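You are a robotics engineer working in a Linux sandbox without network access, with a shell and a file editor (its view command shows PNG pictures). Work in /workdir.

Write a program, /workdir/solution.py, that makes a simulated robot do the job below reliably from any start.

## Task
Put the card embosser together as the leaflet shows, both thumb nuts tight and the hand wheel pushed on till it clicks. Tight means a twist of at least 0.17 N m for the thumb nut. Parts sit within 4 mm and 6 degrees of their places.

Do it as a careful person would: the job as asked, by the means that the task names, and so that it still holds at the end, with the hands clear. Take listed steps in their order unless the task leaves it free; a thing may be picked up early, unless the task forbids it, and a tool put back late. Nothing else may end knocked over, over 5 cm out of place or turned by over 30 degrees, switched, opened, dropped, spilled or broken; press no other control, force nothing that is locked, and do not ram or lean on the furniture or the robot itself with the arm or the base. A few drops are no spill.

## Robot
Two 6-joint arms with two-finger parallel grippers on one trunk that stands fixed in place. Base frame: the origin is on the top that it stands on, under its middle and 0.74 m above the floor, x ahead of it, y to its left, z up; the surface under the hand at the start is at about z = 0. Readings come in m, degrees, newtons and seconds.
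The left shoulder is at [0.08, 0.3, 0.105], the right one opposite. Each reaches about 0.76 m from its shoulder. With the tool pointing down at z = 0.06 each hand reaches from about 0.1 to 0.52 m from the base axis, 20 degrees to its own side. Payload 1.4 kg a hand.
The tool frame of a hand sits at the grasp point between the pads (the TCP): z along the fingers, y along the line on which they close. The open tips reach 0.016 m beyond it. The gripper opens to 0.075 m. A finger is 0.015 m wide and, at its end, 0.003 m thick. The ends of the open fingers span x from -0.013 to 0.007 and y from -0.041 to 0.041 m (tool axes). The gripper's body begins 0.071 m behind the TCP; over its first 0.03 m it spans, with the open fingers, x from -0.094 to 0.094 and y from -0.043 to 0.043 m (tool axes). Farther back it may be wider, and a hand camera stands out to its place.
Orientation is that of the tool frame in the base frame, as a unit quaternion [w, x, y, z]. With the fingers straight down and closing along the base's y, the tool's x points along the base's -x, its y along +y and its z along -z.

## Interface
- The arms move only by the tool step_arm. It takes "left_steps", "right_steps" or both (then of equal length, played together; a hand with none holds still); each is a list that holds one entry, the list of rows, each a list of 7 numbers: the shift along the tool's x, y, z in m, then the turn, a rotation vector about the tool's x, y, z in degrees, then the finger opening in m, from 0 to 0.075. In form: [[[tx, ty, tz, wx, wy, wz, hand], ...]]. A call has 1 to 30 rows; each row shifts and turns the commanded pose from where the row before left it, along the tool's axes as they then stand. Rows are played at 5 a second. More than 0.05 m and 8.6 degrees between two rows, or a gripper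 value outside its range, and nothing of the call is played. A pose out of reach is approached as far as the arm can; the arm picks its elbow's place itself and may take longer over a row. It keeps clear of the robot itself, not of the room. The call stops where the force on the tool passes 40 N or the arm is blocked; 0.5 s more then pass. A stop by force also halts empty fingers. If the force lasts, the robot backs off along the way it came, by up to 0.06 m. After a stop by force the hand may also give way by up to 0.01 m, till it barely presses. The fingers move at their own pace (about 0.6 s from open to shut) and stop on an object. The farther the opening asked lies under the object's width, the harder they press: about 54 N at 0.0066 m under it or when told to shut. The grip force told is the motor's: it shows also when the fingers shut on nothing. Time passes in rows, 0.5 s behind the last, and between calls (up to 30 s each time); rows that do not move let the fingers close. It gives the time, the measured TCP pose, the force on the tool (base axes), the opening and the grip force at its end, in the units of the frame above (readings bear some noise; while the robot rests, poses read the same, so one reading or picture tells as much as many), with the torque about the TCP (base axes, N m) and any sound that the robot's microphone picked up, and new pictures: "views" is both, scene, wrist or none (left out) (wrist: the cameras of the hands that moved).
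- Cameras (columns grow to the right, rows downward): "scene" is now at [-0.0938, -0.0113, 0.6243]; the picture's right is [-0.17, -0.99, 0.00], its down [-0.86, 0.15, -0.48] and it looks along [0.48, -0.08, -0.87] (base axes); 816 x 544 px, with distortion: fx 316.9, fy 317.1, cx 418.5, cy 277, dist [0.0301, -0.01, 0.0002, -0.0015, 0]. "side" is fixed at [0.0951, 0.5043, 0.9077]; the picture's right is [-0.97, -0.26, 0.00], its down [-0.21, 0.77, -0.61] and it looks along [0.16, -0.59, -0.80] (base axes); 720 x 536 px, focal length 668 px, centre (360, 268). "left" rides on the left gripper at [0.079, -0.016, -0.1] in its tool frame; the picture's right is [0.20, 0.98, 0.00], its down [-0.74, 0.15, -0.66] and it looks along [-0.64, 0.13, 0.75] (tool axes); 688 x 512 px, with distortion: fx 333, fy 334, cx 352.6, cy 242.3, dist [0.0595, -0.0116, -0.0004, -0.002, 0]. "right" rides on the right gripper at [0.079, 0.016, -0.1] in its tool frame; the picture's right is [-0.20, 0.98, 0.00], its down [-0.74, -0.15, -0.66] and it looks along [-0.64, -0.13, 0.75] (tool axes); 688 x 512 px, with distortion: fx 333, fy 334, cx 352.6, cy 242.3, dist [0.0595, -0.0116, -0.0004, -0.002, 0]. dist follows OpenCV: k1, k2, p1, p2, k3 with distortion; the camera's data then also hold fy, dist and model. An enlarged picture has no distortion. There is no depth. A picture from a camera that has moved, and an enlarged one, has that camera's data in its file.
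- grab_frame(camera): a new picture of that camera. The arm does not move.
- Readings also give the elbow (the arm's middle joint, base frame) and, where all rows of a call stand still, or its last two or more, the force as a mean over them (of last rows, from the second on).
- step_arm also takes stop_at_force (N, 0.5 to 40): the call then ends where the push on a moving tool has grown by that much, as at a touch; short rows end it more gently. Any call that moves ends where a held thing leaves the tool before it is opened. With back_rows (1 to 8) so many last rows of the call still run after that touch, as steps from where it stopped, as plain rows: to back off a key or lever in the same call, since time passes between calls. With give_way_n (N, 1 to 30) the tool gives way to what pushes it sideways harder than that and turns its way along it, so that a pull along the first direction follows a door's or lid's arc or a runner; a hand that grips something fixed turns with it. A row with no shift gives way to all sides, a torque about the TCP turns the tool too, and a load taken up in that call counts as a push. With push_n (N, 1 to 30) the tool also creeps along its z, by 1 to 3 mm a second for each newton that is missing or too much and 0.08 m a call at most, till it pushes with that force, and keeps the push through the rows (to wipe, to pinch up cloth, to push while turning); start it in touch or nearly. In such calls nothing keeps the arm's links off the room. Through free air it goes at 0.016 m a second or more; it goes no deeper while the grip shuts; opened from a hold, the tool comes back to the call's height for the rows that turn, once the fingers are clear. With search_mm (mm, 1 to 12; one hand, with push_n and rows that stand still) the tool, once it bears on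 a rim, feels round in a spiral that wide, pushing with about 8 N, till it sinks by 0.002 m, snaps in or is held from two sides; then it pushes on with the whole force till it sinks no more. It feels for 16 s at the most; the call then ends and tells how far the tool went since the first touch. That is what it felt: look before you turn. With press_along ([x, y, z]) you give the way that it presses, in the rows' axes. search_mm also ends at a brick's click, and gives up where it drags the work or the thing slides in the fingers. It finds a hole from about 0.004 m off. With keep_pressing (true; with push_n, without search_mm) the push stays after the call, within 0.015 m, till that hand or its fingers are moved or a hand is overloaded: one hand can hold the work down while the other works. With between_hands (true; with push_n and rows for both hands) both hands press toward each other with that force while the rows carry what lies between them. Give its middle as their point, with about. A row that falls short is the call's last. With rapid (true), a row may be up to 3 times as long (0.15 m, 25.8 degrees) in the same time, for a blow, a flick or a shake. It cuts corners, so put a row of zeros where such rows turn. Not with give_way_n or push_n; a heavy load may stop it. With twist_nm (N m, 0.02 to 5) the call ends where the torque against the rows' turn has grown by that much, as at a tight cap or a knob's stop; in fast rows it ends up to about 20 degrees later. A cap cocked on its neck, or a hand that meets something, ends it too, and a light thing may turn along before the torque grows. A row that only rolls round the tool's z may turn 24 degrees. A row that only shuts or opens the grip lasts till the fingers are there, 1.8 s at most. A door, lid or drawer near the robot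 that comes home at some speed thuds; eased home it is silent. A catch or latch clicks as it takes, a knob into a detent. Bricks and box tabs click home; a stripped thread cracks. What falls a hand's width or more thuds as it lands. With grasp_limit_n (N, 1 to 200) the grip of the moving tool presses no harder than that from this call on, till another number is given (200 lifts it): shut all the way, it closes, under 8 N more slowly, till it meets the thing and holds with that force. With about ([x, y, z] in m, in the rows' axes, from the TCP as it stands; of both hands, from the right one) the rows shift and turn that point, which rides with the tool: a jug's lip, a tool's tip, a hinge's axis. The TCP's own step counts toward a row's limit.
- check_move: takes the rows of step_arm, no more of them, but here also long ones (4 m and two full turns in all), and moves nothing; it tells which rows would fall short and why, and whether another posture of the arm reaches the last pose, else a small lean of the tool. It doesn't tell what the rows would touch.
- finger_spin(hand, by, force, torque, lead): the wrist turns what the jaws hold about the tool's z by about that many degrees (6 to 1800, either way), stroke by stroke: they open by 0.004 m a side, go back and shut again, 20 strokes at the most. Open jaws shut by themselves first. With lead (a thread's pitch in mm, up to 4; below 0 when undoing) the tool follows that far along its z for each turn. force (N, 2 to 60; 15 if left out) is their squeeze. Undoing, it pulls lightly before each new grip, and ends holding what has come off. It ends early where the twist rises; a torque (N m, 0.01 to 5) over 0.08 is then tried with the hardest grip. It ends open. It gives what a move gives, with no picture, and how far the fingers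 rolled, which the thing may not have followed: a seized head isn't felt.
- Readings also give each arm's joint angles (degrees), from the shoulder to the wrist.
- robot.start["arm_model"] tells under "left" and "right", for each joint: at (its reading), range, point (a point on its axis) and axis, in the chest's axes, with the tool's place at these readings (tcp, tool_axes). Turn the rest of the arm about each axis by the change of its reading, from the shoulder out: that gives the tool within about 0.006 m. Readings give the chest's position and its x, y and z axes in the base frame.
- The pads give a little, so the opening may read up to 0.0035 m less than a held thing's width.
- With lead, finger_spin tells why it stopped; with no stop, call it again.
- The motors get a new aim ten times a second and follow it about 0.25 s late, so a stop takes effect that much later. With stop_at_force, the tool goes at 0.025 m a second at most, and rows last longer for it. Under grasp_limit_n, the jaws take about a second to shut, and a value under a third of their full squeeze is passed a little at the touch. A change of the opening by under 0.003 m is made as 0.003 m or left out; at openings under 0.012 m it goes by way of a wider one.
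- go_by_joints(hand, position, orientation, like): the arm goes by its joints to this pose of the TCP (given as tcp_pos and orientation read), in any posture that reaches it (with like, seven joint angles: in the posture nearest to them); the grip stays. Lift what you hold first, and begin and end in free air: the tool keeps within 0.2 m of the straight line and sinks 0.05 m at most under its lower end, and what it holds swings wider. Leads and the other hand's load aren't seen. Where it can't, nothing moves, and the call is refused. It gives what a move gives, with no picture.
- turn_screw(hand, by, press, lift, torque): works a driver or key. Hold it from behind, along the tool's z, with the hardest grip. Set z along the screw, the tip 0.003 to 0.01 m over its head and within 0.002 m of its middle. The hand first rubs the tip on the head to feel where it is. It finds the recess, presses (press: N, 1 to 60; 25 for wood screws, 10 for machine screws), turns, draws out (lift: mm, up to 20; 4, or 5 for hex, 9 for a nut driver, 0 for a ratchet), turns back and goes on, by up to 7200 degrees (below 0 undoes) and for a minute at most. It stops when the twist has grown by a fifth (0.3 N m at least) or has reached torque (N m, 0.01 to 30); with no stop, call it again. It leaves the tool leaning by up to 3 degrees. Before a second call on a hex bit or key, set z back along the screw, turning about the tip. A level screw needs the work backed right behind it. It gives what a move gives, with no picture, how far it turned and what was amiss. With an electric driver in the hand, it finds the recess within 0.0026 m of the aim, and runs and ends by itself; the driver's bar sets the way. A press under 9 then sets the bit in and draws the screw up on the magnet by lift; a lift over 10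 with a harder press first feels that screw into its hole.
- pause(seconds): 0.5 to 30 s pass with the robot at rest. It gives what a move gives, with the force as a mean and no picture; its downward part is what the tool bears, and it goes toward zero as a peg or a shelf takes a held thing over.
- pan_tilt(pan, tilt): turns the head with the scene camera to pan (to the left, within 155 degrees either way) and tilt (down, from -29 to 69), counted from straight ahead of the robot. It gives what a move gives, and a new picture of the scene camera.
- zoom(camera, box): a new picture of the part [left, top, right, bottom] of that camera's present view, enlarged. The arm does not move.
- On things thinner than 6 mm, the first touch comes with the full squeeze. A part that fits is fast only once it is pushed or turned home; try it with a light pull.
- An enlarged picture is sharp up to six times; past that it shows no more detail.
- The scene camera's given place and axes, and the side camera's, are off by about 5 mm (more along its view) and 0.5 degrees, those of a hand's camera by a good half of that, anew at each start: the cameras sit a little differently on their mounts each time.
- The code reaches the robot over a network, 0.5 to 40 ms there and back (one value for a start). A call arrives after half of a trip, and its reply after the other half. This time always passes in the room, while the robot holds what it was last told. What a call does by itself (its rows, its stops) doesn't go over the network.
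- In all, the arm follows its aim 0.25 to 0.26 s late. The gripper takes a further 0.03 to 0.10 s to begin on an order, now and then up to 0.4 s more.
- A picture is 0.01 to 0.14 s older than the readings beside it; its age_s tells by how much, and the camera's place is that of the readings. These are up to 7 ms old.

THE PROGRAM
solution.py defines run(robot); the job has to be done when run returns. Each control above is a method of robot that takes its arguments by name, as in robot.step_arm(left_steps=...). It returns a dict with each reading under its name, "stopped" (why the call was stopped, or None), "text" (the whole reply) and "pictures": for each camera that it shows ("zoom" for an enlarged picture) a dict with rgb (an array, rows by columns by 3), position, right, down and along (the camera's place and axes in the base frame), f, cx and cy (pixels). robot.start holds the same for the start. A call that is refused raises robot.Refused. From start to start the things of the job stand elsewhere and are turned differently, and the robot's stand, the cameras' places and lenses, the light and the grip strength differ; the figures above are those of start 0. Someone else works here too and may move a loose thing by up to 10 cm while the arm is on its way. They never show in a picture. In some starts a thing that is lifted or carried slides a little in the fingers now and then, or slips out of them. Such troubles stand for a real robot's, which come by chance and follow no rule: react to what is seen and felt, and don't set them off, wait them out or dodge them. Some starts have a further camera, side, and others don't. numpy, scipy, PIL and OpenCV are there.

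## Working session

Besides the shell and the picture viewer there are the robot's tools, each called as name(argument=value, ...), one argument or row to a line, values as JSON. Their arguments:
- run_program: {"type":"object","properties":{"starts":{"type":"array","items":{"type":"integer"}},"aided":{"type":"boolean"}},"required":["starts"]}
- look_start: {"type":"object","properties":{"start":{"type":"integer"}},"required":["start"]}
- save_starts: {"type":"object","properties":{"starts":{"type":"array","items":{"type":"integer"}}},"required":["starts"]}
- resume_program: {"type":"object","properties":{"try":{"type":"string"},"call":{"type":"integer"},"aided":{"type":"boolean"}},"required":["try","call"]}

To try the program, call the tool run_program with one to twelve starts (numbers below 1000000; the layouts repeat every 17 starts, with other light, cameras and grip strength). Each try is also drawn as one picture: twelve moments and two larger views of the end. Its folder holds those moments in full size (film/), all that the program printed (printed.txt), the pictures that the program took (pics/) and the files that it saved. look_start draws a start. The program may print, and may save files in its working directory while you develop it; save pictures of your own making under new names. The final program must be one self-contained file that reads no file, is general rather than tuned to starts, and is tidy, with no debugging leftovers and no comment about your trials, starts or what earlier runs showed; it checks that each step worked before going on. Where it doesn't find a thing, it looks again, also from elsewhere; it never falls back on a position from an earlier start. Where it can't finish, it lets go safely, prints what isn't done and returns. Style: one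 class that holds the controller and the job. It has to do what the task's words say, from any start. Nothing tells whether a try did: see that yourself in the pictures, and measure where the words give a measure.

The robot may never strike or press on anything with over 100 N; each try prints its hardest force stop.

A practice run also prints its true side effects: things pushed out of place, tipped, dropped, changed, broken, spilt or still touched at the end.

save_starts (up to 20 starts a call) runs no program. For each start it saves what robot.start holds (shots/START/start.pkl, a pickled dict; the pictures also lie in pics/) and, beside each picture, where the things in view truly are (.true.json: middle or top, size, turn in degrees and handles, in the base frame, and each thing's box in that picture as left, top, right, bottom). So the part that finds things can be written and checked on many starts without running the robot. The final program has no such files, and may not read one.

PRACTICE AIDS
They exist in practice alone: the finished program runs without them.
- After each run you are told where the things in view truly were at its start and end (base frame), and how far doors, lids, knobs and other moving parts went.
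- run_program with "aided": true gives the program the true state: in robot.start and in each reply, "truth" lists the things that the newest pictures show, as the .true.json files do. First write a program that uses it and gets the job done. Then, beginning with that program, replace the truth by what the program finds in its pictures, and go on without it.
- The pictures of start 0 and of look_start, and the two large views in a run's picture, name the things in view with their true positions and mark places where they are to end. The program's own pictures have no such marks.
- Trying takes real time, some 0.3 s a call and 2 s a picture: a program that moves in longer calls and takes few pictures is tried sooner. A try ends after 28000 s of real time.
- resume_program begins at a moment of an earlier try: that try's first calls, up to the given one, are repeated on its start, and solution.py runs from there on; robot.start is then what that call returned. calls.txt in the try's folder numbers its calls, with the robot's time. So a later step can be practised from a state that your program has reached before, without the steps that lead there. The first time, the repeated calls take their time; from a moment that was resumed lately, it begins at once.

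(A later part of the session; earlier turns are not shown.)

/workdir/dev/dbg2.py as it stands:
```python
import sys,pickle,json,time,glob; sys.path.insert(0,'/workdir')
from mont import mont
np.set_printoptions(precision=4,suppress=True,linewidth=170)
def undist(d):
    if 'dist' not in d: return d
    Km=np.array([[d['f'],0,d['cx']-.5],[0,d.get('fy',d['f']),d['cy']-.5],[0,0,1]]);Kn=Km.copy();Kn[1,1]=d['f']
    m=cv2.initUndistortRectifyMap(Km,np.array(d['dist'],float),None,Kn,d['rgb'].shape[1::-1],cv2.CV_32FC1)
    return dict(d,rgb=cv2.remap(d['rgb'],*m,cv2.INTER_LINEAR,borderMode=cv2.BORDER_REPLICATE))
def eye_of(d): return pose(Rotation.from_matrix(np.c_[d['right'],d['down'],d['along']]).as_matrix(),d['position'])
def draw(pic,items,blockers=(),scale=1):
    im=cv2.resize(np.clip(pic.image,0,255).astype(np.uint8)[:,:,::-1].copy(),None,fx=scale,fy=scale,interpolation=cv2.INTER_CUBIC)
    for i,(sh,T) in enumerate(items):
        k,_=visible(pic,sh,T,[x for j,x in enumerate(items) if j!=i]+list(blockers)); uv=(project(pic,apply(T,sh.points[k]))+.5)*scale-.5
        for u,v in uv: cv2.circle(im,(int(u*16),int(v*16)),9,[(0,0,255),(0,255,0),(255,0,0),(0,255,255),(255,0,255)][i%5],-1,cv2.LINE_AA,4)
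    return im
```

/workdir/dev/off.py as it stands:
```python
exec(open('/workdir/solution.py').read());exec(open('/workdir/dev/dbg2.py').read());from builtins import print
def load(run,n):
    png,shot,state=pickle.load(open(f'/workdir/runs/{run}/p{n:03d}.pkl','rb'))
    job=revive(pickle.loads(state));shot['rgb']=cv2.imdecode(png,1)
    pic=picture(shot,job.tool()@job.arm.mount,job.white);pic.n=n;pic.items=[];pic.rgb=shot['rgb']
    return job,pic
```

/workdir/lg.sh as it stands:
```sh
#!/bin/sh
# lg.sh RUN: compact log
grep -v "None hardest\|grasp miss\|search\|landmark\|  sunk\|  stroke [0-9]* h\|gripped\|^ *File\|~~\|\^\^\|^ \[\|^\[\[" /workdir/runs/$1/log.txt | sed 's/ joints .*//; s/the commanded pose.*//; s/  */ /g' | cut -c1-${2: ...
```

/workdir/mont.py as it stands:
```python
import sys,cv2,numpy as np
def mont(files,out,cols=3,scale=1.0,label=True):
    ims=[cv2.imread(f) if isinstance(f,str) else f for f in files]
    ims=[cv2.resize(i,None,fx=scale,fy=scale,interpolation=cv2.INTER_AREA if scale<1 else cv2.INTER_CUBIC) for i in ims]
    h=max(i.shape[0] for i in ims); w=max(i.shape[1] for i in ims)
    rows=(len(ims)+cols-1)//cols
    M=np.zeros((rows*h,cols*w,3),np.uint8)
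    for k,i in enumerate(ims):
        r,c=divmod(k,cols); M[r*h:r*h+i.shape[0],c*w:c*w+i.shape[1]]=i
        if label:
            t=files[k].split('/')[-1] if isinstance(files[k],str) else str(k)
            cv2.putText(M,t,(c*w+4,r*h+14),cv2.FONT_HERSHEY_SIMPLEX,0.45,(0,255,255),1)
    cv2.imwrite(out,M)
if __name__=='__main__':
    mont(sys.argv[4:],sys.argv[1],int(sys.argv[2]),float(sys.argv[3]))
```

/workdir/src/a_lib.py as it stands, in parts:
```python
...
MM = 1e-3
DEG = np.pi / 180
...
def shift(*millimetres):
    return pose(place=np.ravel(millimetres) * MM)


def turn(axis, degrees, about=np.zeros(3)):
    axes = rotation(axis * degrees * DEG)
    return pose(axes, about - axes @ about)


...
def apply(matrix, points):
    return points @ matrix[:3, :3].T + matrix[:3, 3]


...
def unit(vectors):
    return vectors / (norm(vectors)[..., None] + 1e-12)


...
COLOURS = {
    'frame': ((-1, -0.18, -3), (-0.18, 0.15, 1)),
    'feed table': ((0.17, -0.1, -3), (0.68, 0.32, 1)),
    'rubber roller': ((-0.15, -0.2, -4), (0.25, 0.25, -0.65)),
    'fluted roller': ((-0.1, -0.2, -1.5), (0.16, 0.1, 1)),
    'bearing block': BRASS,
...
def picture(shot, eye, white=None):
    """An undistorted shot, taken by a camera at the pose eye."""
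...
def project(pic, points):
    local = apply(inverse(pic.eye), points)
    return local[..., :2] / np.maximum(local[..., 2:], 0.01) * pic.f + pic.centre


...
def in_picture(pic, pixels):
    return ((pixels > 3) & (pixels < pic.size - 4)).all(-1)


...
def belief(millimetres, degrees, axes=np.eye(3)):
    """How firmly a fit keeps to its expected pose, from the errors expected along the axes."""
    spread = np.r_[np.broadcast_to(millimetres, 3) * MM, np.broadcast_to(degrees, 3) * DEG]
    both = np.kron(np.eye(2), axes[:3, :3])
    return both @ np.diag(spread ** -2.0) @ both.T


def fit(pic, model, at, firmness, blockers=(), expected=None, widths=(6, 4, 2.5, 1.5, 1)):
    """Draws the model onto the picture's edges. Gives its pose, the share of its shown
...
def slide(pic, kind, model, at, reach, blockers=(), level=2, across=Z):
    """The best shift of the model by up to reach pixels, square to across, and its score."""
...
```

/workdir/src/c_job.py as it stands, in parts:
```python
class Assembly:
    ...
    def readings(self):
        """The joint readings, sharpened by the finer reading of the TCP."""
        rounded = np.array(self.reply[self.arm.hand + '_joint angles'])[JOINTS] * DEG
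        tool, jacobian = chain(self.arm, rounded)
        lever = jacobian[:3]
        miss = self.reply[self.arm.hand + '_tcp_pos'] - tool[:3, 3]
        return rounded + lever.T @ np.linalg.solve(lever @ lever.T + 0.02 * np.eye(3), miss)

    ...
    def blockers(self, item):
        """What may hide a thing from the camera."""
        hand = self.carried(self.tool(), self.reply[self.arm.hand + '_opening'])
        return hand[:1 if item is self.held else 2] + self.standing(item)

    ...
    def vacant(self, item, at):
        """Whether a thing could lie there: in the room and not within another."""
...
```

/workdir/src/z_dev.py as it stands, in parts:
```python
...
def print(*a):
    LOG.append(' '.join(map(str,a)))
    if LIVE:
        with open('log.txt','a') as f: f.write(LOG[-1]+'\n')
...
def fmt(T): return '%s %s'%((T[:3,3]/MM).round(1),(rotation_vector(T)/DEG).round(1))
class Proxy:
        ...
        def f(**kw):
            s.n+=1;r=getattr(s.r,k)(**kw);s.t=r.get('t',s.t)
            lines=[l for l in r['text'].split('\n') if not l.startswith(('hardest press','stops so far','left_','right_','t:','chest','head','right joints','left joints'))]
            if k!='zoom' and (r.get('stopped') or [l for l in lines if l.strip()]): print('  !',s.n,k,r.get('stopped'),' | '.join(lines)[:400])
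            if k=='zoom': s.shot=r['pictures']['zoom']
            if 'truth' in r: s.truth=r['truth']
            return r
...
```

run_program(
  starts=[19,22,30,21],
)

```text
start 19: the program ran to its end; ended at 150 s after 62 calls; force stops 0; side effects: none; picture: runs/040_start19/film.png
truly, at the start (base frame, m): rubber roller middle [0.351, -0.272, 0.022], turned -173.0 degrees; fluted roller middle [0.415, -0.273, 0.022], turned -173.0 degrees; bearing block middle [0.229, -0.305, 0.016], turned -83.0 degrees; pressure block middle [0.182, -0.311, 0.015], turned -83.0 degrees; bearing block middle [0.235, -0.349, 0.016], turned -83.0 degrees; pressure block middle [0.188, -0.355, 0.015], turned -83.0 degrees; bridge plate middle [0.28, -0.246, 0.018], turned -83.0 degrees; feed table middle [0.187, -0.228, 0.03], turned -83.0 degrees; thumb nut middle [0.243, -0.395, 0.013], turned -83.0 degrees; thumb nut middle [0.193, -0.401, 0.013], turned -83.0 degrees; hand wheel middle [0.296, -0.373, 0.032], turned 7.0 degrees; parts board middle [0.303, -0.283, 0.007], turned -83.0 degrees; leaflet middle [0.584, -0.22, 0.133], turned -90.0 degrees; tie ribbon middle [0.314, 0.155, 0.001]; leaflet middle [0.584, 0.21, 0.133], turned -90.0 degrees; leaflet middle [0.584, 0.64, 0.133], turned -90.0 degrees
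truly, at the end (base frame, m): rubber roller middle [0.351, -0.272, 0.022], turned -173.0 degrees; fluted roller middle [0.415, -0.273, 0.022], turned -173.0 degrees; bearing block middle [0.229, -0.305, 0.016], turned -83.0 degrees; pressure block middle [0.182, -0.311, 0.015], turned -83.0 degrees; bearing block middle [0.235, -0.349, 0.016], turned -83.0 degrees; pressure block middle [0.188, -0.355, 0.015], turned -83.0 degrees; bridge plate middle [0.28, -0.246, 0.018], turned -83.0 degrees; feed table middle [0.187, -0.228, 0.03], turned -83.0 degrees; thumb nut middle [0.243, -0.395, 0.013], turned -83.0 degrees; thumb nut middle [0.193, -0.401, 0.013], turned -83.0 degrees; hand wheel middle [0.296, -0.373, 0.032], turned 7.0 degrees; tie ribbon middle [0.314, 0.155, 0.001]; leaflet middle [0.584, 0.21, 0.133], turned -90.0 degrees; parts board middle [0.303, -0.283, 0.007], turned -83.0 degrees; leaflet middle [0.584, 0.64, 0.133], turned -90.0 degrees; leaflet middle [0.584, -0.22, 0.133], turned -90.0 degrees
EXC RuntimeError("the feed table can't be fitted")
== call 62 t 150 real 115 end unfitted ['feed table', 'rubber roller']

start 22: the program ran to its end; ended at 757 s after 324 calls; force stops 0; side effects: none; picture: runs/040_start22/film.png
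truly, at the start (base frame, m): rubber roller middle [0.361, -0.277, 0.022], turned 178.0 degrees; fluted roller middle [0.424, -0.288, 0.022], turned 178.0 degrees; bearing block middle [0.236, -0.29, 0.016], turned -92.0 degrees; pressure block middle [0.189, -0.288, 0.015], turned -92.0 degrees; bearing block middle [0.234, -0.335, 0.016], turned -92.0 degrees; pressure block middle [0.188, -0.333, 0.015], turned -92.0 degrees; bridge plate middle [0.295, -0.24, 0.018], turned -92.0 degrees; feed table middle [0.206, -0.207, 0.03], turned -92.0 degrees; thumb nut middle [0.235, -0.381, 0.013], turned -92.0 degrees; thumb nut middle [0.185, -0.379, 0.013], turned -92.0 degrees; hand wheel middle [0.292, -0.368, 0.032], turned -2.0 degrees; parts board middle [0.312, -0.28, 0.007], turned -92.0 degrees; leaflet middle [0.584, -0.22, 0.133], turned -90.0 degrees; tie ribbon middle [0.314, 0.155, 0.001]; leaflet middle [0.584, 0.21, 0.133], turned -90.0 degrees; leaflet middle [0.584, 0.64, 0.133], turned -90.0 degrees
truly, at the end (base frame, m): rubber roller middle [0.33, -0.006, 0.046], turned 0.0 degrees; fluted roller middle [0.33, -0.017, 0.078], turned -180.0 degrees; bearing block middle [0.33, -0.075, 0.062], turned -90.0 degrees; pressure block middle [0.33, -0.075, 0.093], turned -90.0 degrees; bearing block middle [0.33, 0.045, 0.062], turned -90.0 degrees; pressure block middle [0.193, -0.339, 0.015], turned -91.0 degrees; bridge plate middle [0.299, -0.244, 0.018], turned -91.0 degrees; feed table middle [0.276, -0.015, 0.038], turned -90.0 degrees; thumb nut middle [0.241, -0.386, 0.013], turned -91.0 degrees; thumb nut middle [0.191, -0.385, 0.013], turned -91.0 degrees; hand wheel middle [0.297, -0.385, 0.032], turned 0.0 degrees; parts board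 middle [0.317, -0.284, 0.007], turned -91.0 degrees; tie ribbon middle [0.314, 0.155, 0.001]; leaflet middle [0.584, 0.21, 0.133], turned -90.0 degrees; leaflet middle [0.584, 0.64, 0.133], turned -90.0 degrees; leaflet middle [0.584, -0.22, 0.133], turned -90.0 degrees
EXC RuntimeError("the pressure block can't be fitted")
== call 324 t 757 real 429 end unfitted ['pressure block', 'bridge plate']

start 30: the program ran to its end; ended at 592 s after 148 calls; force stops 0; side effects: none; picture: runs/040_start30/film.png
truly, at the start (base frame, m): rubber roller middle [0.371, -0.221, 0.022], turned -179.0 degrees; fluted roller middle [0.434, -0.23, 0.022], turned -179.0 degrees; bearing block middle [0.246, -0.239, 0.016], turned -89.0 degrees; pressure block middle [0.199, -0.24, 0.015], turned -89.0 degrees; bearing block middle [0.247, -0.284, 0.016], turned -89.0 degrees; pressure block middle [0.2, -0.285, 0.015], turned -89.0 degrees; bridge plate middle [0.304, -0.187, 0.018], turned -89.0 degrees; feed table middle [0.213, -0.158, 0.03], turned -89.0 degrees; thumb nut middle [0.249, -0.33, 0.013], turned -89.0 degrees; thumb nut middle [0.199, -0.331, 0.013], turned -89.0 degrees; hand wheel middle [0.305, -0.315, 0.032], turned 1.0 degrees; parts board middle [0.322, -0.226, 0.007], turned -89.0 degrees; leaflet middle [0.584, -0.22, 0.133], turned -90.0 degrees; tie ribbon middle [0.314, 0.155, 0.001]; leaflet middle [0.584, 0.21, 0.133], turned -90.0 degrees; leaflet middle [0.584, 0.64, 0.133], turned -90.0 degrees
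truly, at the end (base frame, m): rubber roller middle [0.371, -0.221, 0.022], turned -179.0 degrees; fluted roller middle [0.434, -0.23, 0.022], turned -179.0 degrees; bearing block middle [0.246, -0.239, 0.016], turned -89.0 degrees; pressure block middle [0.199, -0.24, 0.015], turned -89.0 degrees; bearing block middle [0.247, -0.284, 0.016], turned -89.0 degrees; pressure block middle [0.2, -0.285, 0.015], turned -89.0 degrees; bridge plate middle [0.304, -0.187, 0.018], turned -89.0 degrees; feed table middle [0.213, -0.158, 0.03], turned -89.0 degrees; thumb nut middle [0.249, -0.33, 0.013], turned -89.0 degrees; thumb nut middle [0.199, -0.331, 0.013], turned -89.0 degrees; hand wheel middle [0.305, -0.315, 0.032], turned 1.0 degrees; tie ribbon middle [0.314, 0.155, 0.001]; leaflet middle [0.584, 0.21, 0.133], turned -90.0 degrees; parts board middle [0.322, -0.226, 0.007], turned -89.0 degrees; leaflet middle [0.584, -0.22, 0.133], turned -90.0 degrees; leaflet middle [0.584, 0.64, 0.133], turned -90.0 degrees
EXC RuntimeError("the feed table can't be fitted")
== call 148 t 592 real 591 end unfitted ['feed table', 'rubber roller']

start 21: the program ran to its end; ended at 1974 s after 774 calls; force stops 2, the hardest at 46 N; side effects: none; picture: runs/040_start21/film.png
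truly, at the start (base frame, m): rubber roller middle [0.392, -0.296, 0.022], turned -168.0 degrees; fluted roller middle [0.455, -0.293, 0.022], turned -168.0 degrees; bearing block middle [0.273, -0.339, 0.016], turned -78.0 degrees; pressure block middle [0.227, -0.348, 0.015], turned -78.0 degrees; bearing block middle [0.282, -0.383, 0.016], turned -78.0 degrees; pressure block middle [0.236, -0.392, 0.015], turned -78.0 degrees; bridge plate middle [0.319, -0.276, 0.018], turned -78.0 degrees; feed table middle [0.224, -0.265, 0.03], turned -78.0 degrees; thumb nut middle [0.293, -0.427, 0.013], turned -78.0 degrees; thumb nut middle [0.244, -0.438, 0.013], turned -78.0 degrees; hand wheel middle [0.345, -0.401, 0.032], turned 12.0 degrees; parts board middle [0.344, -0.311, 0.007], turned -78.0 degrees; tie ribbon middle [0.364, 0.105, 0.001]; leaflet middle [0.634, -0.27, 0.133], turned -90.0 degrees; leaflet middle [0.634, 0.16, 0.133], turned -90.0 degrees; leaflet middle [0.634, 0.59, 0.133], turned -90.0 degrees
truly, at the end (base frame, m): rubber roller middle [0.38, -0.055, 0.046], turned 0.0 degrees; fluted roller middle [0.38, -0.066, 0.078], turned -180.0 degrees; bearing block middle [0.38, -0.125, 0.062], turned -90.0 degrees; pressure block middle [0.38, -0.005, 0.093], turned -90.0 degrees; bearing block middle [0.38, -0.005, 0.062], turned -90.0 degrees; pressure block middle [0.38, -0.125, 0.093], turned -90.0 degrees; bridge plate middle [0.38, -0.065, 0.106], turned -90.0 degrees; feed table middle [0.326, -0.065, 0.038], turned -90.0 degrees; thumb nut middle [0.363, -0.125, 0.117], turned -111.0 degrees; thumb nut middle [0.397, -0.005, 0.117], turned -10.0 degrees; hand wheel middle [0.38, 0.022, 0.045], turned 177.0 degrees; tie ribbon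 middle [0.364, 0.105, 0.001]; parts board middle [0.344, -0.311, 0.007], turned -78.0 degrees; leaflet middle [0.634, 0.16, 0.133], turned -90.0 degrees; leaflet middle [0.634, -0.27, 0.133], turned -90.0 degrees; leaflet middle [0.634, 0.59, 0.133], turned -90.0 degrees
EXC RuntimeError("the hand wheel can't be fitted")
== call 774 t 1974 real 912 end unfitted ['hand wheel']
```

```bash
cd /workdir && ./lg.sh 040_start19 | head -30; echo; ./lg.sh 040_start30 | head -40; echo; ./lg.sh 040_start22 | tail -52 | head -40
```

```text
 moored [ 0.05 0.03 -0.02 -0.04 0.03 -0.01]
offset [ 0. 0.32 -0.47 -1.15 2.05 0.86] mount [-0.5 -1.4 -2.2] [-0. -0. -0.1] frame [339.3 -17.7 -0.1] [ 0. 0. -0.4]
== call 18 t 41 real 50 feed table
 plan feed table ease 4.0 [-0. -1.2 53.1] [ 7.9 -7.9 89.8] [ 193.3 -230.2 3.1] [-0.7 0.6 6.5]
 ! 19 step_arm stopped in row 28 (right hand): the arm was blocked (forearm on something outside); 
 see 20 feed table NONE
== call 20 t 49 real 55 feed table
 ! 21 step_arm None the right forearm leant on something, up to 34 N
 moored [-0.07 0.11 0.02 -0.09 -0.43 0.01]
 plan feed table ease 4.0 [-0. -1.2 53.1] [ 7.9 -7.9 89.8] [ 193.1 -231.9 2.1] [-0.9 0.8 7.5]
 ! 25 step_arm stopped in row 24 (right hand): the arm was blocked (forearm on something outside); 
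 see 26 feed table NONE
== call 26 t 64 real 64 feed table
 ! 27 step_arm None the right forearm leant on something, up to 29 N
 moored [-0.08 0.01 0.03 -0.09 -0.22 -0.09]
 plan feed table ease 4.0 [-0. -1.2 53.1] [ 7.9 -7.9 89.8] [ 193.2 -231.9 2.3] [-0.9 0.7 7.4]
 ! 31 step_arm stopped in row 24 (right hand): the arm was blocked (forearm on something outside); 
 see 32 feed table NONE
== call 32 t 77 real 72 feed table
 ! 33 step_arm None the right forearm leant on something, up to 26 N
 moored [-0. 0.06 0.02 -0.05 -0.3 0.9 ]
 plan feed table ease 4.0 [-0. -1.2 53.1] [ 7.9 -7.9 89.8] [ 194.5 -231.3 2.5] [-0.8 0.4 7.3]
 ! 37 step_arm stopped in row 25 (right hand): the arm was blocked (forearm on something outside); 
 see 38 feed table NONE
== call 38 t 92 real 80 feed table
 ! 39 step_arm None the right forearm leant on something, up to 17 N
 moored [-0.07 0.02 0.01 -0.11 -0.43 1.41]
 plan feed table ease 4.0 [-0. -1.2 53.1] [ 7.9 -7.9 89.8] [ 194. -231.6 2.6] [-0.9 0.6 7.5]
 ! 43 step_arm stopped in row 24 (right hand): the arm was blocked (forearm on something outside); 
 see 44 feed table NONE

 moored [ 0.04 -0. 0. 0.01 -0.02 0. ]
offset [-0. 0.42 -0.49 -1.2 2.12 -2.46] mount [-1.2 0.3 -5.3] [0. 0. 0.1] frame [340.9 -20.5 0. ] [ 0. 0. -0.2]
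== call 28 t 80 real 94 feed table
TROUBLE the feed table isn't to be found
== call 43 t 146 real 163 trouble
== call 43 t 146 real 163 feed table
TROUBLE the feed table isn't to be found
== call 58 t 207 real 222 trouble
== call 58 t 207 real 222 feed table
TROUBLE the feed table isn't to be found
== call 73 t 269 real 281 trouble
== call 73 t 269 real 281 feed table
TROUBLE the feed table isn't to be found
== call 88 t 331 real 341 trouble
== call 88 t 331 real 341 feed table
TROUBLE the feed table isn't to be found
== call 103 t 393 real 398 trouble
== call 103 t 393 real 398 feed table
TROUBLE the feed table isn't to be found
== call 118 t 455 real 456 trouble
== call 118 t 455 real 456 feed table
TROUBLE the feed table isn't to be found
== call 133 t 520 real 521 trouble
== call 133 t 520 real 521 feed table
TROUBLE the feed table isn't to be found
== call 148 t 592 real 591 trouble
Traceback (most recent call last):
RuntimeError: the feed table can't be fitted

== call 148 t 592 real 591 end

 placed 148 ('0.94 0.49', '[ 0.7 -0.4 0.1] [0.2 0.7 0.4]')
== call 148 t 335 real 208 fluted roller
 plan fluted roller ease 4.0 [-0. -1.3 7.6] [ 7.9 -7.9 89.8] [ 427.2 -290.6 16.3] [ 0.2 -0. -1.3]
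 line up 165 height 0.7 off [-0.25 -1.27 0.14]
 seen in 7.0
 down 1.3 [0.2, -0.5, -1.6]
 placed 174 ('0.98 0.65', '[-0.4 -1.8 1. ] [-1.3 -0.3 -0.1]')
== call 174 t 393 real 235 pressure block
 plan pressure block ease -12.4 [ 2. 0. 25.5] [ 0. 10. 0.] [ 190. -290.7 3.2] [-0.3 0.4 -2.3]
 stage 2.6 ('[ 3.6 0. 25.1] [ 0. 18. 0.]', '[ 209.4 -205.6 4.2] [0. 0. 0.1]')
== call 193 t 429 real 251 pressure block
 plan pressure block ease 2.6 [-2. 0. 25.5] [ 0. -10. 0.] [ 203.9 -207.7 3.7] [-1.3 3.4 0.2]
 line up 208 height 5.0 off [-1.44 -0.77 -0.18]
 line up 210 height 5.6 off [ 0.37 1. -0.16]
 line up 212 height 5.9 off [ 0.41 -0.28 -0.17]
 seen in 7.6
 down 2.6 [0.5, -0.1, 0.3]
 placed 219 ('0.98 0.86', '[ 0.8 -0.6 -0.9] [ 0.1 -0.2 -0.1]')
== call 219 t 484 real 276 pressure block
 plan pressure block ease -6.0 [ 3.6 0. 25.1] [ 0. 18. 0.] [ 188.8 -336.1 3.6] [-0.7 0.4 -1.8]
 stage -0.4 ('[ 3.6 0. 25.1] [ 0. 18. 0.]', '[ 209.4 -205.6 4.2] [0. 0. 0.1]')
 ! 231 step_arm None right hand out of reach, approached as far as the arm can: row 3 (row 3: the arm would meet the robot's body; short by 0.004 m an
== call 232 t 518 real 294 pressure block
 plan pressure block ease -6.0 [ 3.6 0. 25.1] [ 0. 18. 0.] [ 186.8 -335. 3.3] [-0.7 0.8 -1.2]
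 stage -1.7 ('[ 3.6 0. 25.1] [ 0. 18. 0.]', '[ 209.4 -205.6 4.2] [0. 0. 0.1]')
 moored [-0.58 0.76 0.97 -1.45 -1.22 -1.09]
== call 246 t 553 real 315 pressure block
 plan pressure block ease -6.0 [ 3.6 0. 25.1] [ 0. 18. 0.] [ 187.6 -335. 2.8] [-0.5 0.8 -1.2]
 stage -2.2 ('[ 3.6 0. 25.1] [ 0. 18. 0.]', '[ 209.4 -205.6 4.2] [0. 0. 0.1]')
== call 259 t 587 real 335 pressure block
 plan pressure block ease -6.0 [ 3.6 0. 25.1] [ 0. 18. 0.] [ 188.9 -336.7 3. ] [-0.5 0.7 -1.1]
 stage -1.5 ('[ 3.6 0. 25.1] [ 0. 18. 0.]', '[ 209.4 -205.6 4.2] [0. 0. 0.1]')
== call 272 t 621 real 353 pressure block
 plan pressure block ease -6.0 [ 3.6 0. 25.1] [ 0. 18. 0.] [ 189.5 -337.2 2.9] [-0.6 0.7 -0.9]
 stage -1.4 ('[ 3.6 0. 25.1] [ 0. 18. 0.]', '[ 209.4 -205.6 4.2] [0. 0. 0.1]')
== call 285 t 655 real 372 pressure block
 plan pressure block ease -6.0 [ 3.6 0. 25.1] [ 0. 18. 0.] [ 190.6 -338.3 2.8] [-0.5 0.7 -0.9]
 stage -1.1 ('[ 3.6 0. 25.1] [ 0. 18. 0.]', '[ 209.4 -205.6 4.2] [0. 0. 0.1]')
== call 298 t 689 real 390 pressure block
 plan pressure block ease -6.0 [ 3.6 0. 25.1] [ 0. 18. 0.] [ 191. -339.2 2.7] [-0.5 0.8 -0.7]
```

```bash
cd /workdir && ./lg.sh 040_start21 220 | sed -n '/bridge plate/,$p' | head -120
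```

```text
== call 273 t 618 real 333 bridge plate
 plan bridge plate ease 4.0 [-0. -2.5 13.4] [ 11.8 -11.8 89.4] [ 322.4 -275.7 11.9] [-1.1 1.4 12.3]
 line up 288 height 1.6 off [-1.37 -0.96 -0.26]
 line up 290 height 3.2 off [-2.29 -1.6 -0.34]
 line up 292 height 7.3 off [ 1.16 0.76 -0.56]
 line up 294 height 2.7 off [-0.17 -0.39 -0.31]
 seen in 7.4
 down 0.1 [2.0, 1.3, 0.9]
 placed 302 ('0.94 0.63', '[-0. 0.5 1.4] [-0.3 0.5 -0.5]')
== call 304 t 690 real 366 thumb nut
 plan thumb nut ease 2.1 [-1. 0. 21.2] [ 0. -5. 0.] [ 297.6 -431.5 2.9] [ 0.1 -0.5 -1.2]
 stud 318 0.94 1.00 [-0.8 -0.1 -0. ] [ 0. 0. -0.]
 gauge -0.6 aside 6.1
 line up 330 height 4.2 off [-0.28 1.86 -0.1 ]
 line up 333 height 3.2 off [-1.11 -0.48 -0.07]
 line up 336 height 7.2 off [ 0.92 0.36 -0.13]
 line up 339 height 7.0 off [ 1.52 0.9 -0.12]
 line up 342 height 1.4 off [-0.99 -1.62 -0.07]
 line up 345 height 5.8 off [-0.59 -0.34 -0.17]
 seen in 5.5
 down 6.3 [-1.6, -0.4, -0.9]
 placed 353 ('0.89 1.00', '[ 1.1 -0.4 5. ] [-0.3 1.2 0.1]')
 stroke 60 10
 see 442 thumb nut NONE
 ! 454 step_arm stopped in row 9 (right hand): the torque grew by the amount asked; 
 stopped after 35 [0.01, -0.01, -0.08]
 moored [ 0.01 -0.04 0.04 -0.11 -0.01 -0.3 ]
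 ! 460 step_arm stopped in row 6 (right hand): the torque grew by the amount asked; 
 stopped after 21 [0.05, 0.02, -0.35]
 moored [ 0.11 -0.01 -0.01 -0. -0. -1. ]
 final 0.9120097290333667
== call 466 t 1188 real 560 thumb nut
 plan thumb nut ease 2.9 [-5.8 0. 19.6] [ 0. -30. 0.] [ 248.8 -439.1 5.7] [-0.4 0.3 -0. ]
 stud 480 0.92 1.00 [-0. 0. -0.] [ 0. -0. -0.]
 gauge 0.0 aside 7.2
 line up 492 height 0.3 off [-0.23 -0.29 -0.07]
 shaken 1.2 in 3.0
 shaken 1.7 in 6.7
 seen in 5.5
 down 5.9 [-1.2, -1.9, -2.5]
 placed 504 ('0.86 1.00', '[-1.3 0.3 7.4] [-0.3 2. -0.5]')
 stroke 60 20
 ! 605 step_arm stopped in row 8 (right hand): the torque grew by the amount asked; 
 stopped after 35 [-0.05, -0.05, -0.02]
 moored [ 0.01 0. -0. -0. -0. -0.2 ]
 ! 611 step_arm stopped in row 3 (right hand): the torque grew by the amount asked; 
 stopped after 4 [0.03, 0.08, -0.3]
 ! 612 step_arm None right hand out of reach, approached as far as the arm can: row 1 (row 1: the arm can't take that pose from this posture; short by 0.0 m and 3.0 degrees)
 moored [-0.04 0.04 -0.1 0.17 -0.02 -0.4 ]
 final 0.1304544087244175
 see 617 bridge plate NONE
 see 617 bridge plate NONE
 see 617 bridge plate NONE
== call 617 t 1662 real 731 hand wheel
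 plan hand wheel ease 3.0 [0. 1.3 7.6] [-7.9 7.9 89.8] [ 349. -400. 30.8] [ 0. 0. 12.5]
 line up 635 height 2.8 off [-1.17 0.04 -0.41]
 seen in 5.6
 push 3 1.5 [-1.5, -0.5, -1.3]
 push 3 -0.0 [-1.9, 2.9, -2.6]
 push 12 -1.4 [-0.5, 10.9, -1.7]
 ! 645 step_arm None heard: snap
 push 18 -1.6 [-1.0, 17.6, -1.8]
 push 22 -1.1 [-0.4, 20.5, -0.8]
 push 26 -1.0 [-2.7, 25.1, -1.8]
 push 30 -2.6 [0.0, 29.8, -2.5]
 ! 654 step_arm stopped in row 3 (right hand): the arm was blocked; 
 push 34 6.1 [0.7, 0.0, -0.3]
TROUBLE the hand wheel doesn't click
== call 656 t 1775 real 799 trouble
 moored [ 0.14 -0.42 0.48 -0.95 -0.34 0.07]
 ! 659 step_arm stopped in row 10 (right hand): the force on the tool passed its limit at 46 N (the readings are from after the stop); 
 see 660 hand wheel NONE
 see 660 hand wheel NONE
 see 660 hand wheel NONE
 see 660 hand wheel NONE
 see 660 hand wheel NONE
 ! 661 step_arm stopped in row 15 (right hand): the force on the tool passed its limit at 40 N (the readings are from after the stop); 
== call 668 t 1796 real 816 hand wheel
 plan hand wheel ease 0.7 [0. 5.5 7.3] [-14.9 14.9 89.1] [380.8 31.2 48.6] [ 25.6 -22.3 23. ]
 moored [ 0.02 1.61 -1.03 1.41 0.83 0.29]
 see 671 hand wheel NONE
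== call 671 t 1804 real 823 hand wheel
TROUBLE the hand wheel isn't to be found
== call 689 t 1836 real 839 trouble
== call 689 t 1836 real 839 hand wheel
TROUBLE the hand wheel isn't to be found
== call 706 t 1864 real 855 trouble
== call 706 t 1864 real 855 hand wheel
TROUBLE the hand wheel isn't to be found
== call 723 t 1892 real 869 trouble
== call 723 t 1892 real 869 hand wheel
TROUBLE the hand wheel isn't to be found
== call 740 t 1919 real 883 trouble
== call 740 t 1919 real 883 hand wheel
TROUBLE the hand wheel isn't to be found
== call 757 t 1946 real 898 trouble
== call 757 t 1946 real 898 hand wheel
TROUBLE the hand wheel isn't to be found
== call 774 t 1974 real 912 trouble
Traceback (most recent call last):
RuntimeError: the hand wheel can't be fitted

== call 774 t 1974 real 912 end
```

```bash
cd /workdir && for r in 040_start19 040_start22 040_start30 040_start21 038_start14 038_start3; do echo $r; grep -m1 -B6 "^offset" runs/$r/log.txt | grep -v search; done; grep -A12 "== call 232" runs/040_start22/log.txt; sed -n 19,21p runs/040_start19/calls.txt | cut -c1-300; grep search runs/040_start30/log.txt | head -30
```

```text
040_start19
[[ 1.3 -0.4  0.5 -0.   0.2 -0.2]
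 [ 0.6 -0.4  0.3  0.   0.2 -0.6]
 [-1.2  0.9  0.3  0.2 -0.2  0. ]
 [-0.   0.7 -0.6 -0.1 -0.   0.4]
 [-0.7 -0.7 -0.4 -0.1 -0.1  0.7]]
offset [ 0.    0.32 -0.47 -1.15  2.05  0.86] mount [-0.5 -1.4 -2.2] [-0.  -0.  -0.1] frame [339.3 -17.7  -0.1] [ 0.   0.  -0.4]
040_start22
[[ 0.8  0.2  0.9 -0.1 -0.2 -0.2]
 [ 0.6 -1.2 -0.2  0.1  0.1  0. ]
 [-1.1  0.9 -0.3 -0.4  0.1 -0.1]
 [-0.2  0.4 -0.4 -0.2  0.   0.2]
 [-0.  -0.4  0.1  0.2 -0.2  0.1]]
offset [ 0.    0.46 -0.29 -0.07  1.11  3.11] mount [ 0.4 -0.3 -0.2] [0.1 0.1 0.2] frame [334.1 -14.7  -0.1] [0.  0.  0.1]
040_start30
[[ 0.9 -0.3  0.8 -0.1 -0.1 -0.2]
 [ 0.1 -0.9 -0.2  0.1 -0.  -0.1]
 [-0.6  0.9 -0.2 -0.2  0.3  0. ]
 [-0.4  0.4 -0.  -0.2  0.   0.2]
 [-0.1 -0.1 -0.4  0.  -0.3  0.2]]
offset [-0.    0.42 -0.49 -1.2   2.12 -2.46] mount [-1.2  0.3 -5.3] [0.  0.  0.1] frame [340.9 -20.5   0. ] [ 0.   0.  -0.2]
040_start21
[[ 1.3 -1.1  1.1  0.2 -0.1 -0.1]
 [ 0.5 -0.9 -0.2  0.   0.1 -0. ]
 [-1.3  1.4 -0.1 -0.4 -0.   0. ]
 [-0.6  0.7 -0.5 -0.2  0.1  0.1]
 [ 0.1 -0.2 -0.   0.1 -0.1  0.3]]
offset [-0.    0.53 -0.52 -0.6  -1.57 -2.47] mount [-0.8 -3.5  5.1] [ 0.  0. -0.] frame [383.3 -61.2  -0.2] [0.  0.  0.7]
038_start14
[[ 1.1 -0.5  0.6  0.  -0.  -0.2]
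 [ 0.7 -1.   0.5  0.1  0.1 -0.1]
 [-1.   0.9 -0.2 -0.2  0.  -0. ]
 [-0.4  0.7 -0.3 -0.1 -0.1  0.4]
 [-0.4 -0.  -0.5 -0.  -0.1  0.2]]
offset [-0.    0.36 -0.37 -0.66  2.25 -1.56] mount [-0.5 -2.3  0.5] [0.1 0.  0.1] frame [337.  -20.8  -0.1] [ 0.   0.  -0.4]
038_start3
[[ 0.9 -0.5  0.6 -0.1  0.  -0.1]
 [ 0.  -1.   0.3 -0.1  0.1 -0.2]
 [-0.5 -0.3 -0.7 -0.1  0.2 -0.2]
 [ 0.1  1.8 -0.8 -0.  -0.3  0.3]
 [-0.5  0.   0.7 -0.  -0.1  0.4]]
offset [ 0.    0.3   0.17  1.    2.31 -3.91] mount [ 1.2 -1.   1.6] [0.  0.  0.1] frame [379.  -72.7  -0. ] [ 0.   0.  -0.5]
== call 232 t 518 real 294 pressure block
  plan pressure block ease -6.0 [ 3.6  0.  25.1] [ 0. 18.  0.] [ 186.8 -335.     3.3] [-0.7  0.8 -1.2]
  stage -1.7 ('[ 3.6  0.  25.1] [ 0. 18.  0.]', '[ 209.4 -205.6    4.2] [0.  0.  0.1]')
  moored [-0.58  0.76  0.97 -1.45 -1.22 -1.09]
  grasp miss [ 4.    0.55 -8.39] [-0.23 -0.71  0.34]
  grasp miss [ 2.29  1.21 -7.56] [ 0.74 -0.43  0.15]
  grasp miss [ 1.82  1.7  -7.07] [ 1.04 -0.2   0.05]
  grasp miss [ 1.92  1.87 -8.06] [ 1.08 -0.79  0.02]
== call 246 t 553 real 315 pressure block
  plan pressure block ease -6.0 [ 3.6  0.  25.1] [ 0. 18.  0.] [ 187.6 -335.     2.8] [-0.5  0.8 -1.2]
  stage -2.2 ('[ 3.6  0.  25.1] [ 0. 18.  0.]', '[ 209.4 -205.6    4.2] [0.  0.  0.1]')
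  grasp miss [  5.22  -1.37 -11.5 ] [-0.33 -2.44 -0.61]
  grasp miss [  4.46  -0.61 -10.39] [ 0.08 -2.06 -0.64]
19 48.6 s step_arm
20 48.6 s zoom
21 50.0 s step_arm
   search 3 frame 2.0s match 0.90 colour 1.00 share 0.75 [326.6 -18.5  -3.8] [ 1.1  2.6 -2.4]
   search 16 rubber roller 3.8s None
   search 16 bridge plate 5.0s None
   search 16 fluted roller 3.8s None
   search 16 feed table 0.6s None
   search 16 hand wheel 0.2s None
   search 16 bearing block 0.2s None
   search 16 bearing block 0.2s None
   search 16 pressure block 0.1s None
   search 16 pressure block 0.1s None
   search 16 thumb nut 0.0s None
   search 16 thumb nut 0.0s None
   search 18 rubber roller 2.6s None
   search 18 bridge plate 3.7s None
   search 18 fluted roller 2.6s None
   search 18 feed table 0.4s None
   search 18 hand wheel 0.1s None
   search 18 bearing block 0.2s None
   search 18 bearing block 0.1s None
   search 18 pressure block 0.1s None
   search 18 pressure block 0.1s None
   search 18 thumb nut 0.0s None
   search 18 thumb nut 0.0s None
   search 20 rubber roller 1.7s None
   search 20 bridge plate 2.2s None
   search 20 fluted roller 2.2s None
   search 20 feed table 0.3s None
   search 20 hand wheel 0.1s None
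   search 20 bearing block 0.0s None
   search 20 bearing block 0.0s None
```

```bash
cd /workdir && ls runs/040_start30/o*.jpg | head -20 | tr '\n' ' '; python3 mont.py v/a.png 3 0.6 $(ls runs/040_start30/o*.jpg | sed -n '2,10p')
```

```text
runs/040_start30/o003.jpg runs/040_start30/o005.jpg runs/040_start30/o007.jpg runs/040_start30/o009.jpg runs/040_start30/o011.jpg runs/040_start30/o013.jpg runs/040_start30/o016.jpg runs/040_start30/o018.jpg runs/040_start30/o020.jpg runs/040_start30/o022.jpg runs/040_start30/o024.jpg runs/040_start30/o026.jpg runs/040_start30/o028.jpg runs/040_start30/o031.jpg runs/040_start30/o033.jpg runs/040_start30/o035.jpg runs/040_start30/o037.jpg runs/040_start30/o039.jpg runs/040_start30/o041.jpg runs/040_start30/o043.jpg 
```

View /workdir/v/a.png

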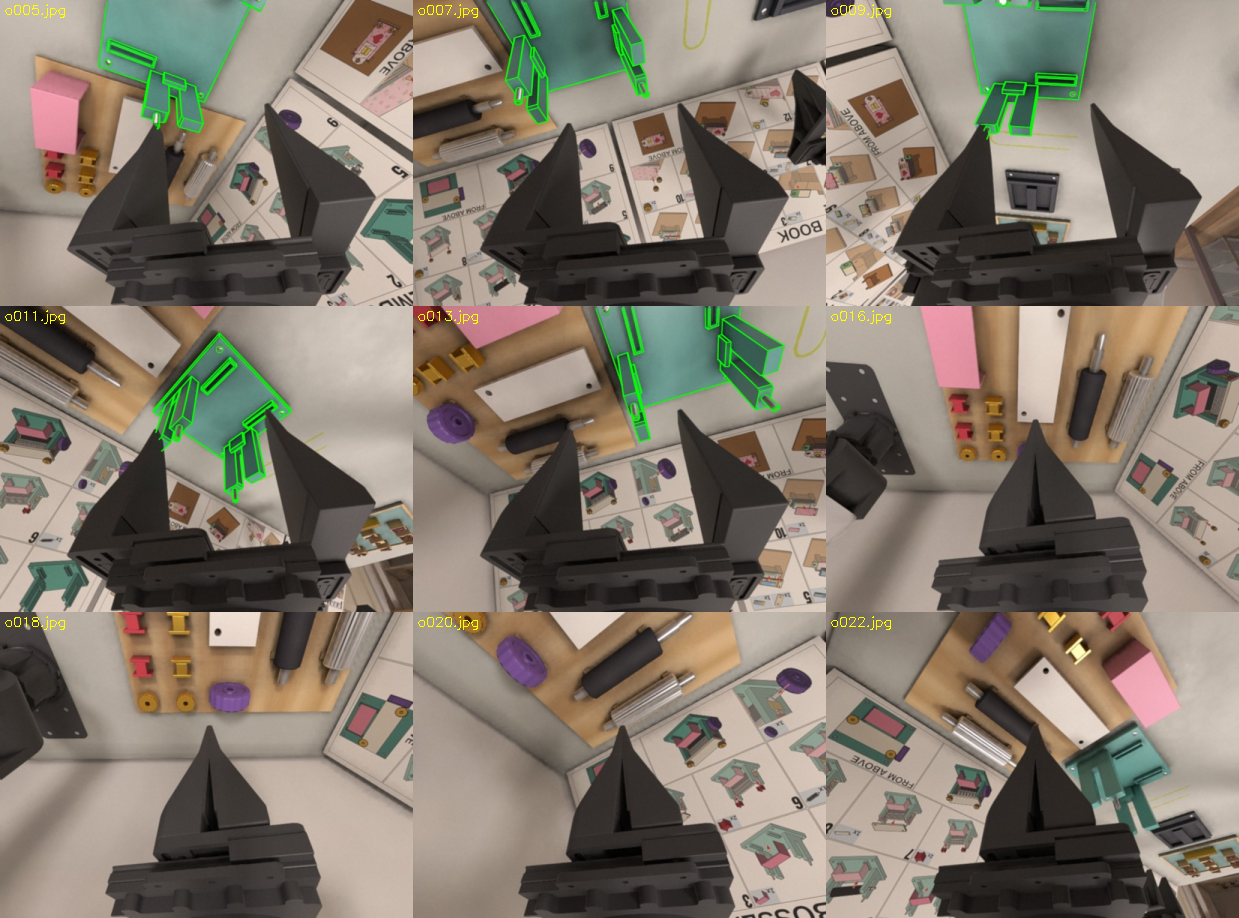

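```bash
cd /workdir/dev && cat > t49.py <<'E'
exec(open('/workdir/dev/off.py').read())
job,pic=load('040_start30',16);print(job.white,picture(dict(rgb=pic.rgb,f=1,cx=0,cy=0),np.eye(4)).white)
j3,p3=load('040_start30',3);print(p3.white)
for p,at in ((job.parts[0],shift(220,-163,4)),(job.parts[1],shift(380,-235,20)),(job.parts[8],shift(257,-335,4)),(job.parts[5],shift(207,-245,4))):
    g=slide(pic,p.kind,p.coarse,at,32,job.blockers(p)[:1],2);f=fit(pic,p.model,g.pose,belief((10,10,4),(2,2,8)),job.blockers(p))
    uv=project(pic,apply(f.pose,p.model.inside)).astype(int);uv=uv[in_picture(pic,uv)]
    print(p.kind,g.score,g.share,job.vacant(p,g.pose),f.match,fmt(f.pose),np.median(pic.tone[uv[:,1],uv[:,0]],axis=0),COLOURS[p.kind])
E
python3 t49.py
```

```text
[ 0.0719 -0.0699  5.08  ] [ 0.083  -0.0711  5.0749]
[ 0.0719 -0.0699  5.08  ]
feed table 0.0 0.0 True 0.0 [ 220. -163.    4.] [0. 0. 0.] [0.3682 0.1759 0.1225] ((0.17, -0.1, -3), (0.68, 0.32, 1))
rubber roller 0.0 0.0 True 0.0 [ 380. -235.   20.] [0. 0. 0.] [ 0.0333  0.0841 -1.1894] ((-0.15, -0.2, -4), (0.25, 0.25, -0.65))
thumb nut 0.0 0.0 True 0.0 [ 257. -335.    4.] [0. 0. 0.] [ 0.2645 -0.9606 -0.448 ] ((0.1, -4, -3), (0.68, -0.5, 1))
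pressure block 0.0 0.0 True 0.0 [ 207. -245.    4.] [0. 0. 0.] [ 0.9732  0.0977 -0.9249] ((0.62, -0.35, -3), (2, 0.4, 1))
```

View /workdir/runs/040_start30/o003.jpg

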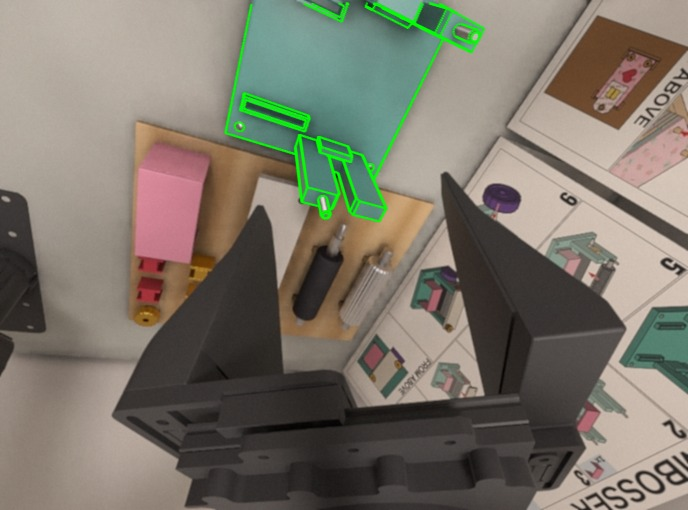

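```bash
cd /workdir/dev && cat > t50.py <<'E'
exec(open('/workdir/dev/off.py').read())
for n in (20,26,32,38,44):
    job,pic=load('040_start19',n);r=job.readings();arm=job.arm
    L=np.eye(4)
    for i in range(3): L=L@turn(arm.axes[i],(r+arm.offset-arm.zero)[i]/DEG,arm.points[i])
    e=apply(L,arm.points[2]);w=apply(L,arm.points[3]);u=unit(w-e);ax=L[:3,:3]@arm.axes[2];up=np.cross(u,ax)
    print((r/DEG).round(1),'elbow',e/MM,job.reply['right_elbow'],'wall dir in (along,axis,up)',[round(-v[1],2) for v in (u,ax,up)],'dist %.1f'%((e[1]+.452)/MM))
E
python3 t50.py; ls ../runs/040_start19/film; cd ..; python3 - <<'E'
import cv2
a=cv2.imread('/workdir/runs/040_start19/film/04_55s.png') if False else None
import glob
fs=sorted(glob.glob('/workdir/runs/040_start19/film/*'));print(cv2.imread(fs[0]).shape)
from mont import mont
mont(fs[2:8],'/workdir/v/a.png',3,.65)
E
```

```text
[ 25.1 -37.9 100.1  85.6  88.2 -29.5] elbow [ -67.7141 -359.6528  314.3219] [-0.0689, -0.3599, 0.3131] wall dir in (along,axis,up) [np.float64(-0.32), np.float64(-0.91), np.float64(0.28)] dist 92.3
[ 30.  -33.7  99.3  83.3  89.2  -6.9] elbow [ -48.5051 -362.5067  325.5435] [-0.05, -0.3629, 0.3249] wall dir in (along,axis,up) [np.float64(-0.39), np.float64(-0.87), np.float64(0.31)] dist 89.5
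[ 30.1 -33.6  99.3  83.6  88.3  -9.5] elbow [ -48.0566 -362.4784  325.8084] [-0.0491, -0.3631, 0.325] wall dir in (along,axis,up) [np.float64(-0.39), np.float64(-0.87), np.float64(0.31)] dist 89.5
[ 30.7 -33.1  98.8  85.2  87.3 -16.1] elbow [ -45.8032 -362.6461  327.0188] [-0.047, -0.3641, 0.326] wall dir in (along,axis,up) [np.float64(-0.4), np.float64(-0.86), np.float64(0.32)] dist 89.4
[ 30.3 -33.5  99.6  83.4  88.1  -8.5] elbow [ -47.4218 -362.6405  326.1147] [-0.049, -0.3641, 0.3251] wall dir in (along,axis,up) [np.float64(-0.4), np.float64(-0.86), np.float64(0.31)] dist 89.4
00_0s.png
01_11s.png
02_24s.png
03_41s.png
04_56s.png
05_70s.png
06_85s.png
07_99s.png
08_113s.png
09_121s.png
10_135s.png
11_150s.png
(400, 640, 3)
```

View /workdir/v/a.png

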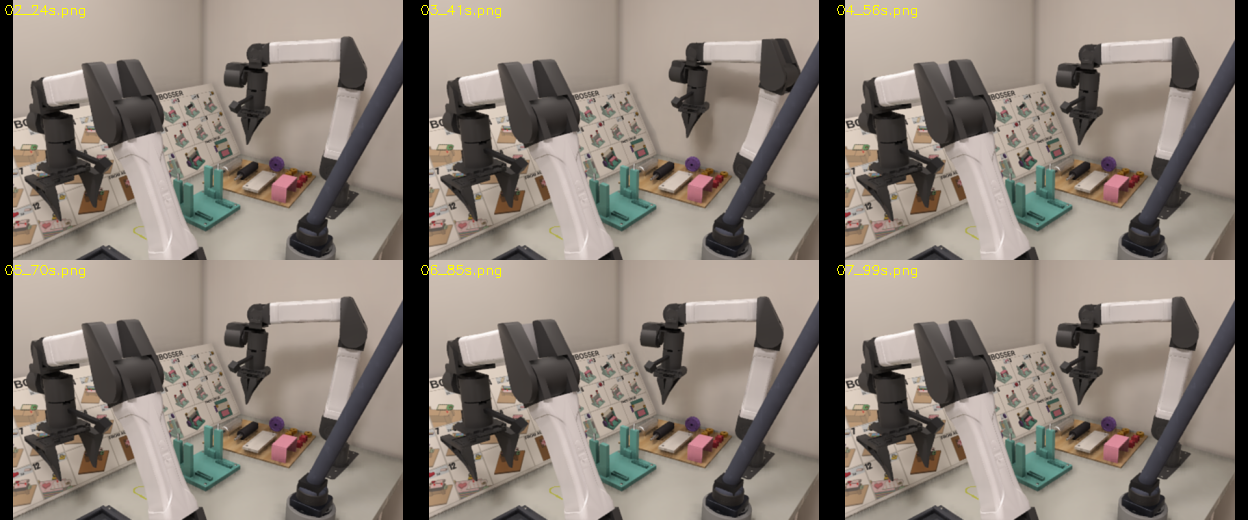

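```bash
cd /workdir && ls shots/2/pics shots/5/pics shots/13/pics shots/14/pics | grep png | tr '\n' ' '; python3 mont.py v/a.png 2 0.85 shots/2/pics/*scene.png $(ls shots/{2,5,13,14}/pics/*side.png 2>/dev/null | head -1) runs/038_start14/film/04_240s.png runs/040_start19/film/03_41s.png
```

```text
000_left.png 000_right.png 000_scene.png 000_side.png 000_left.png 000_right.png 000_scene.png 000_side.png 000_left.png 000_right.png 000_scene.png 000_side.png 000_left.png 000_right.png 000_scene.png 000_side.png 
```

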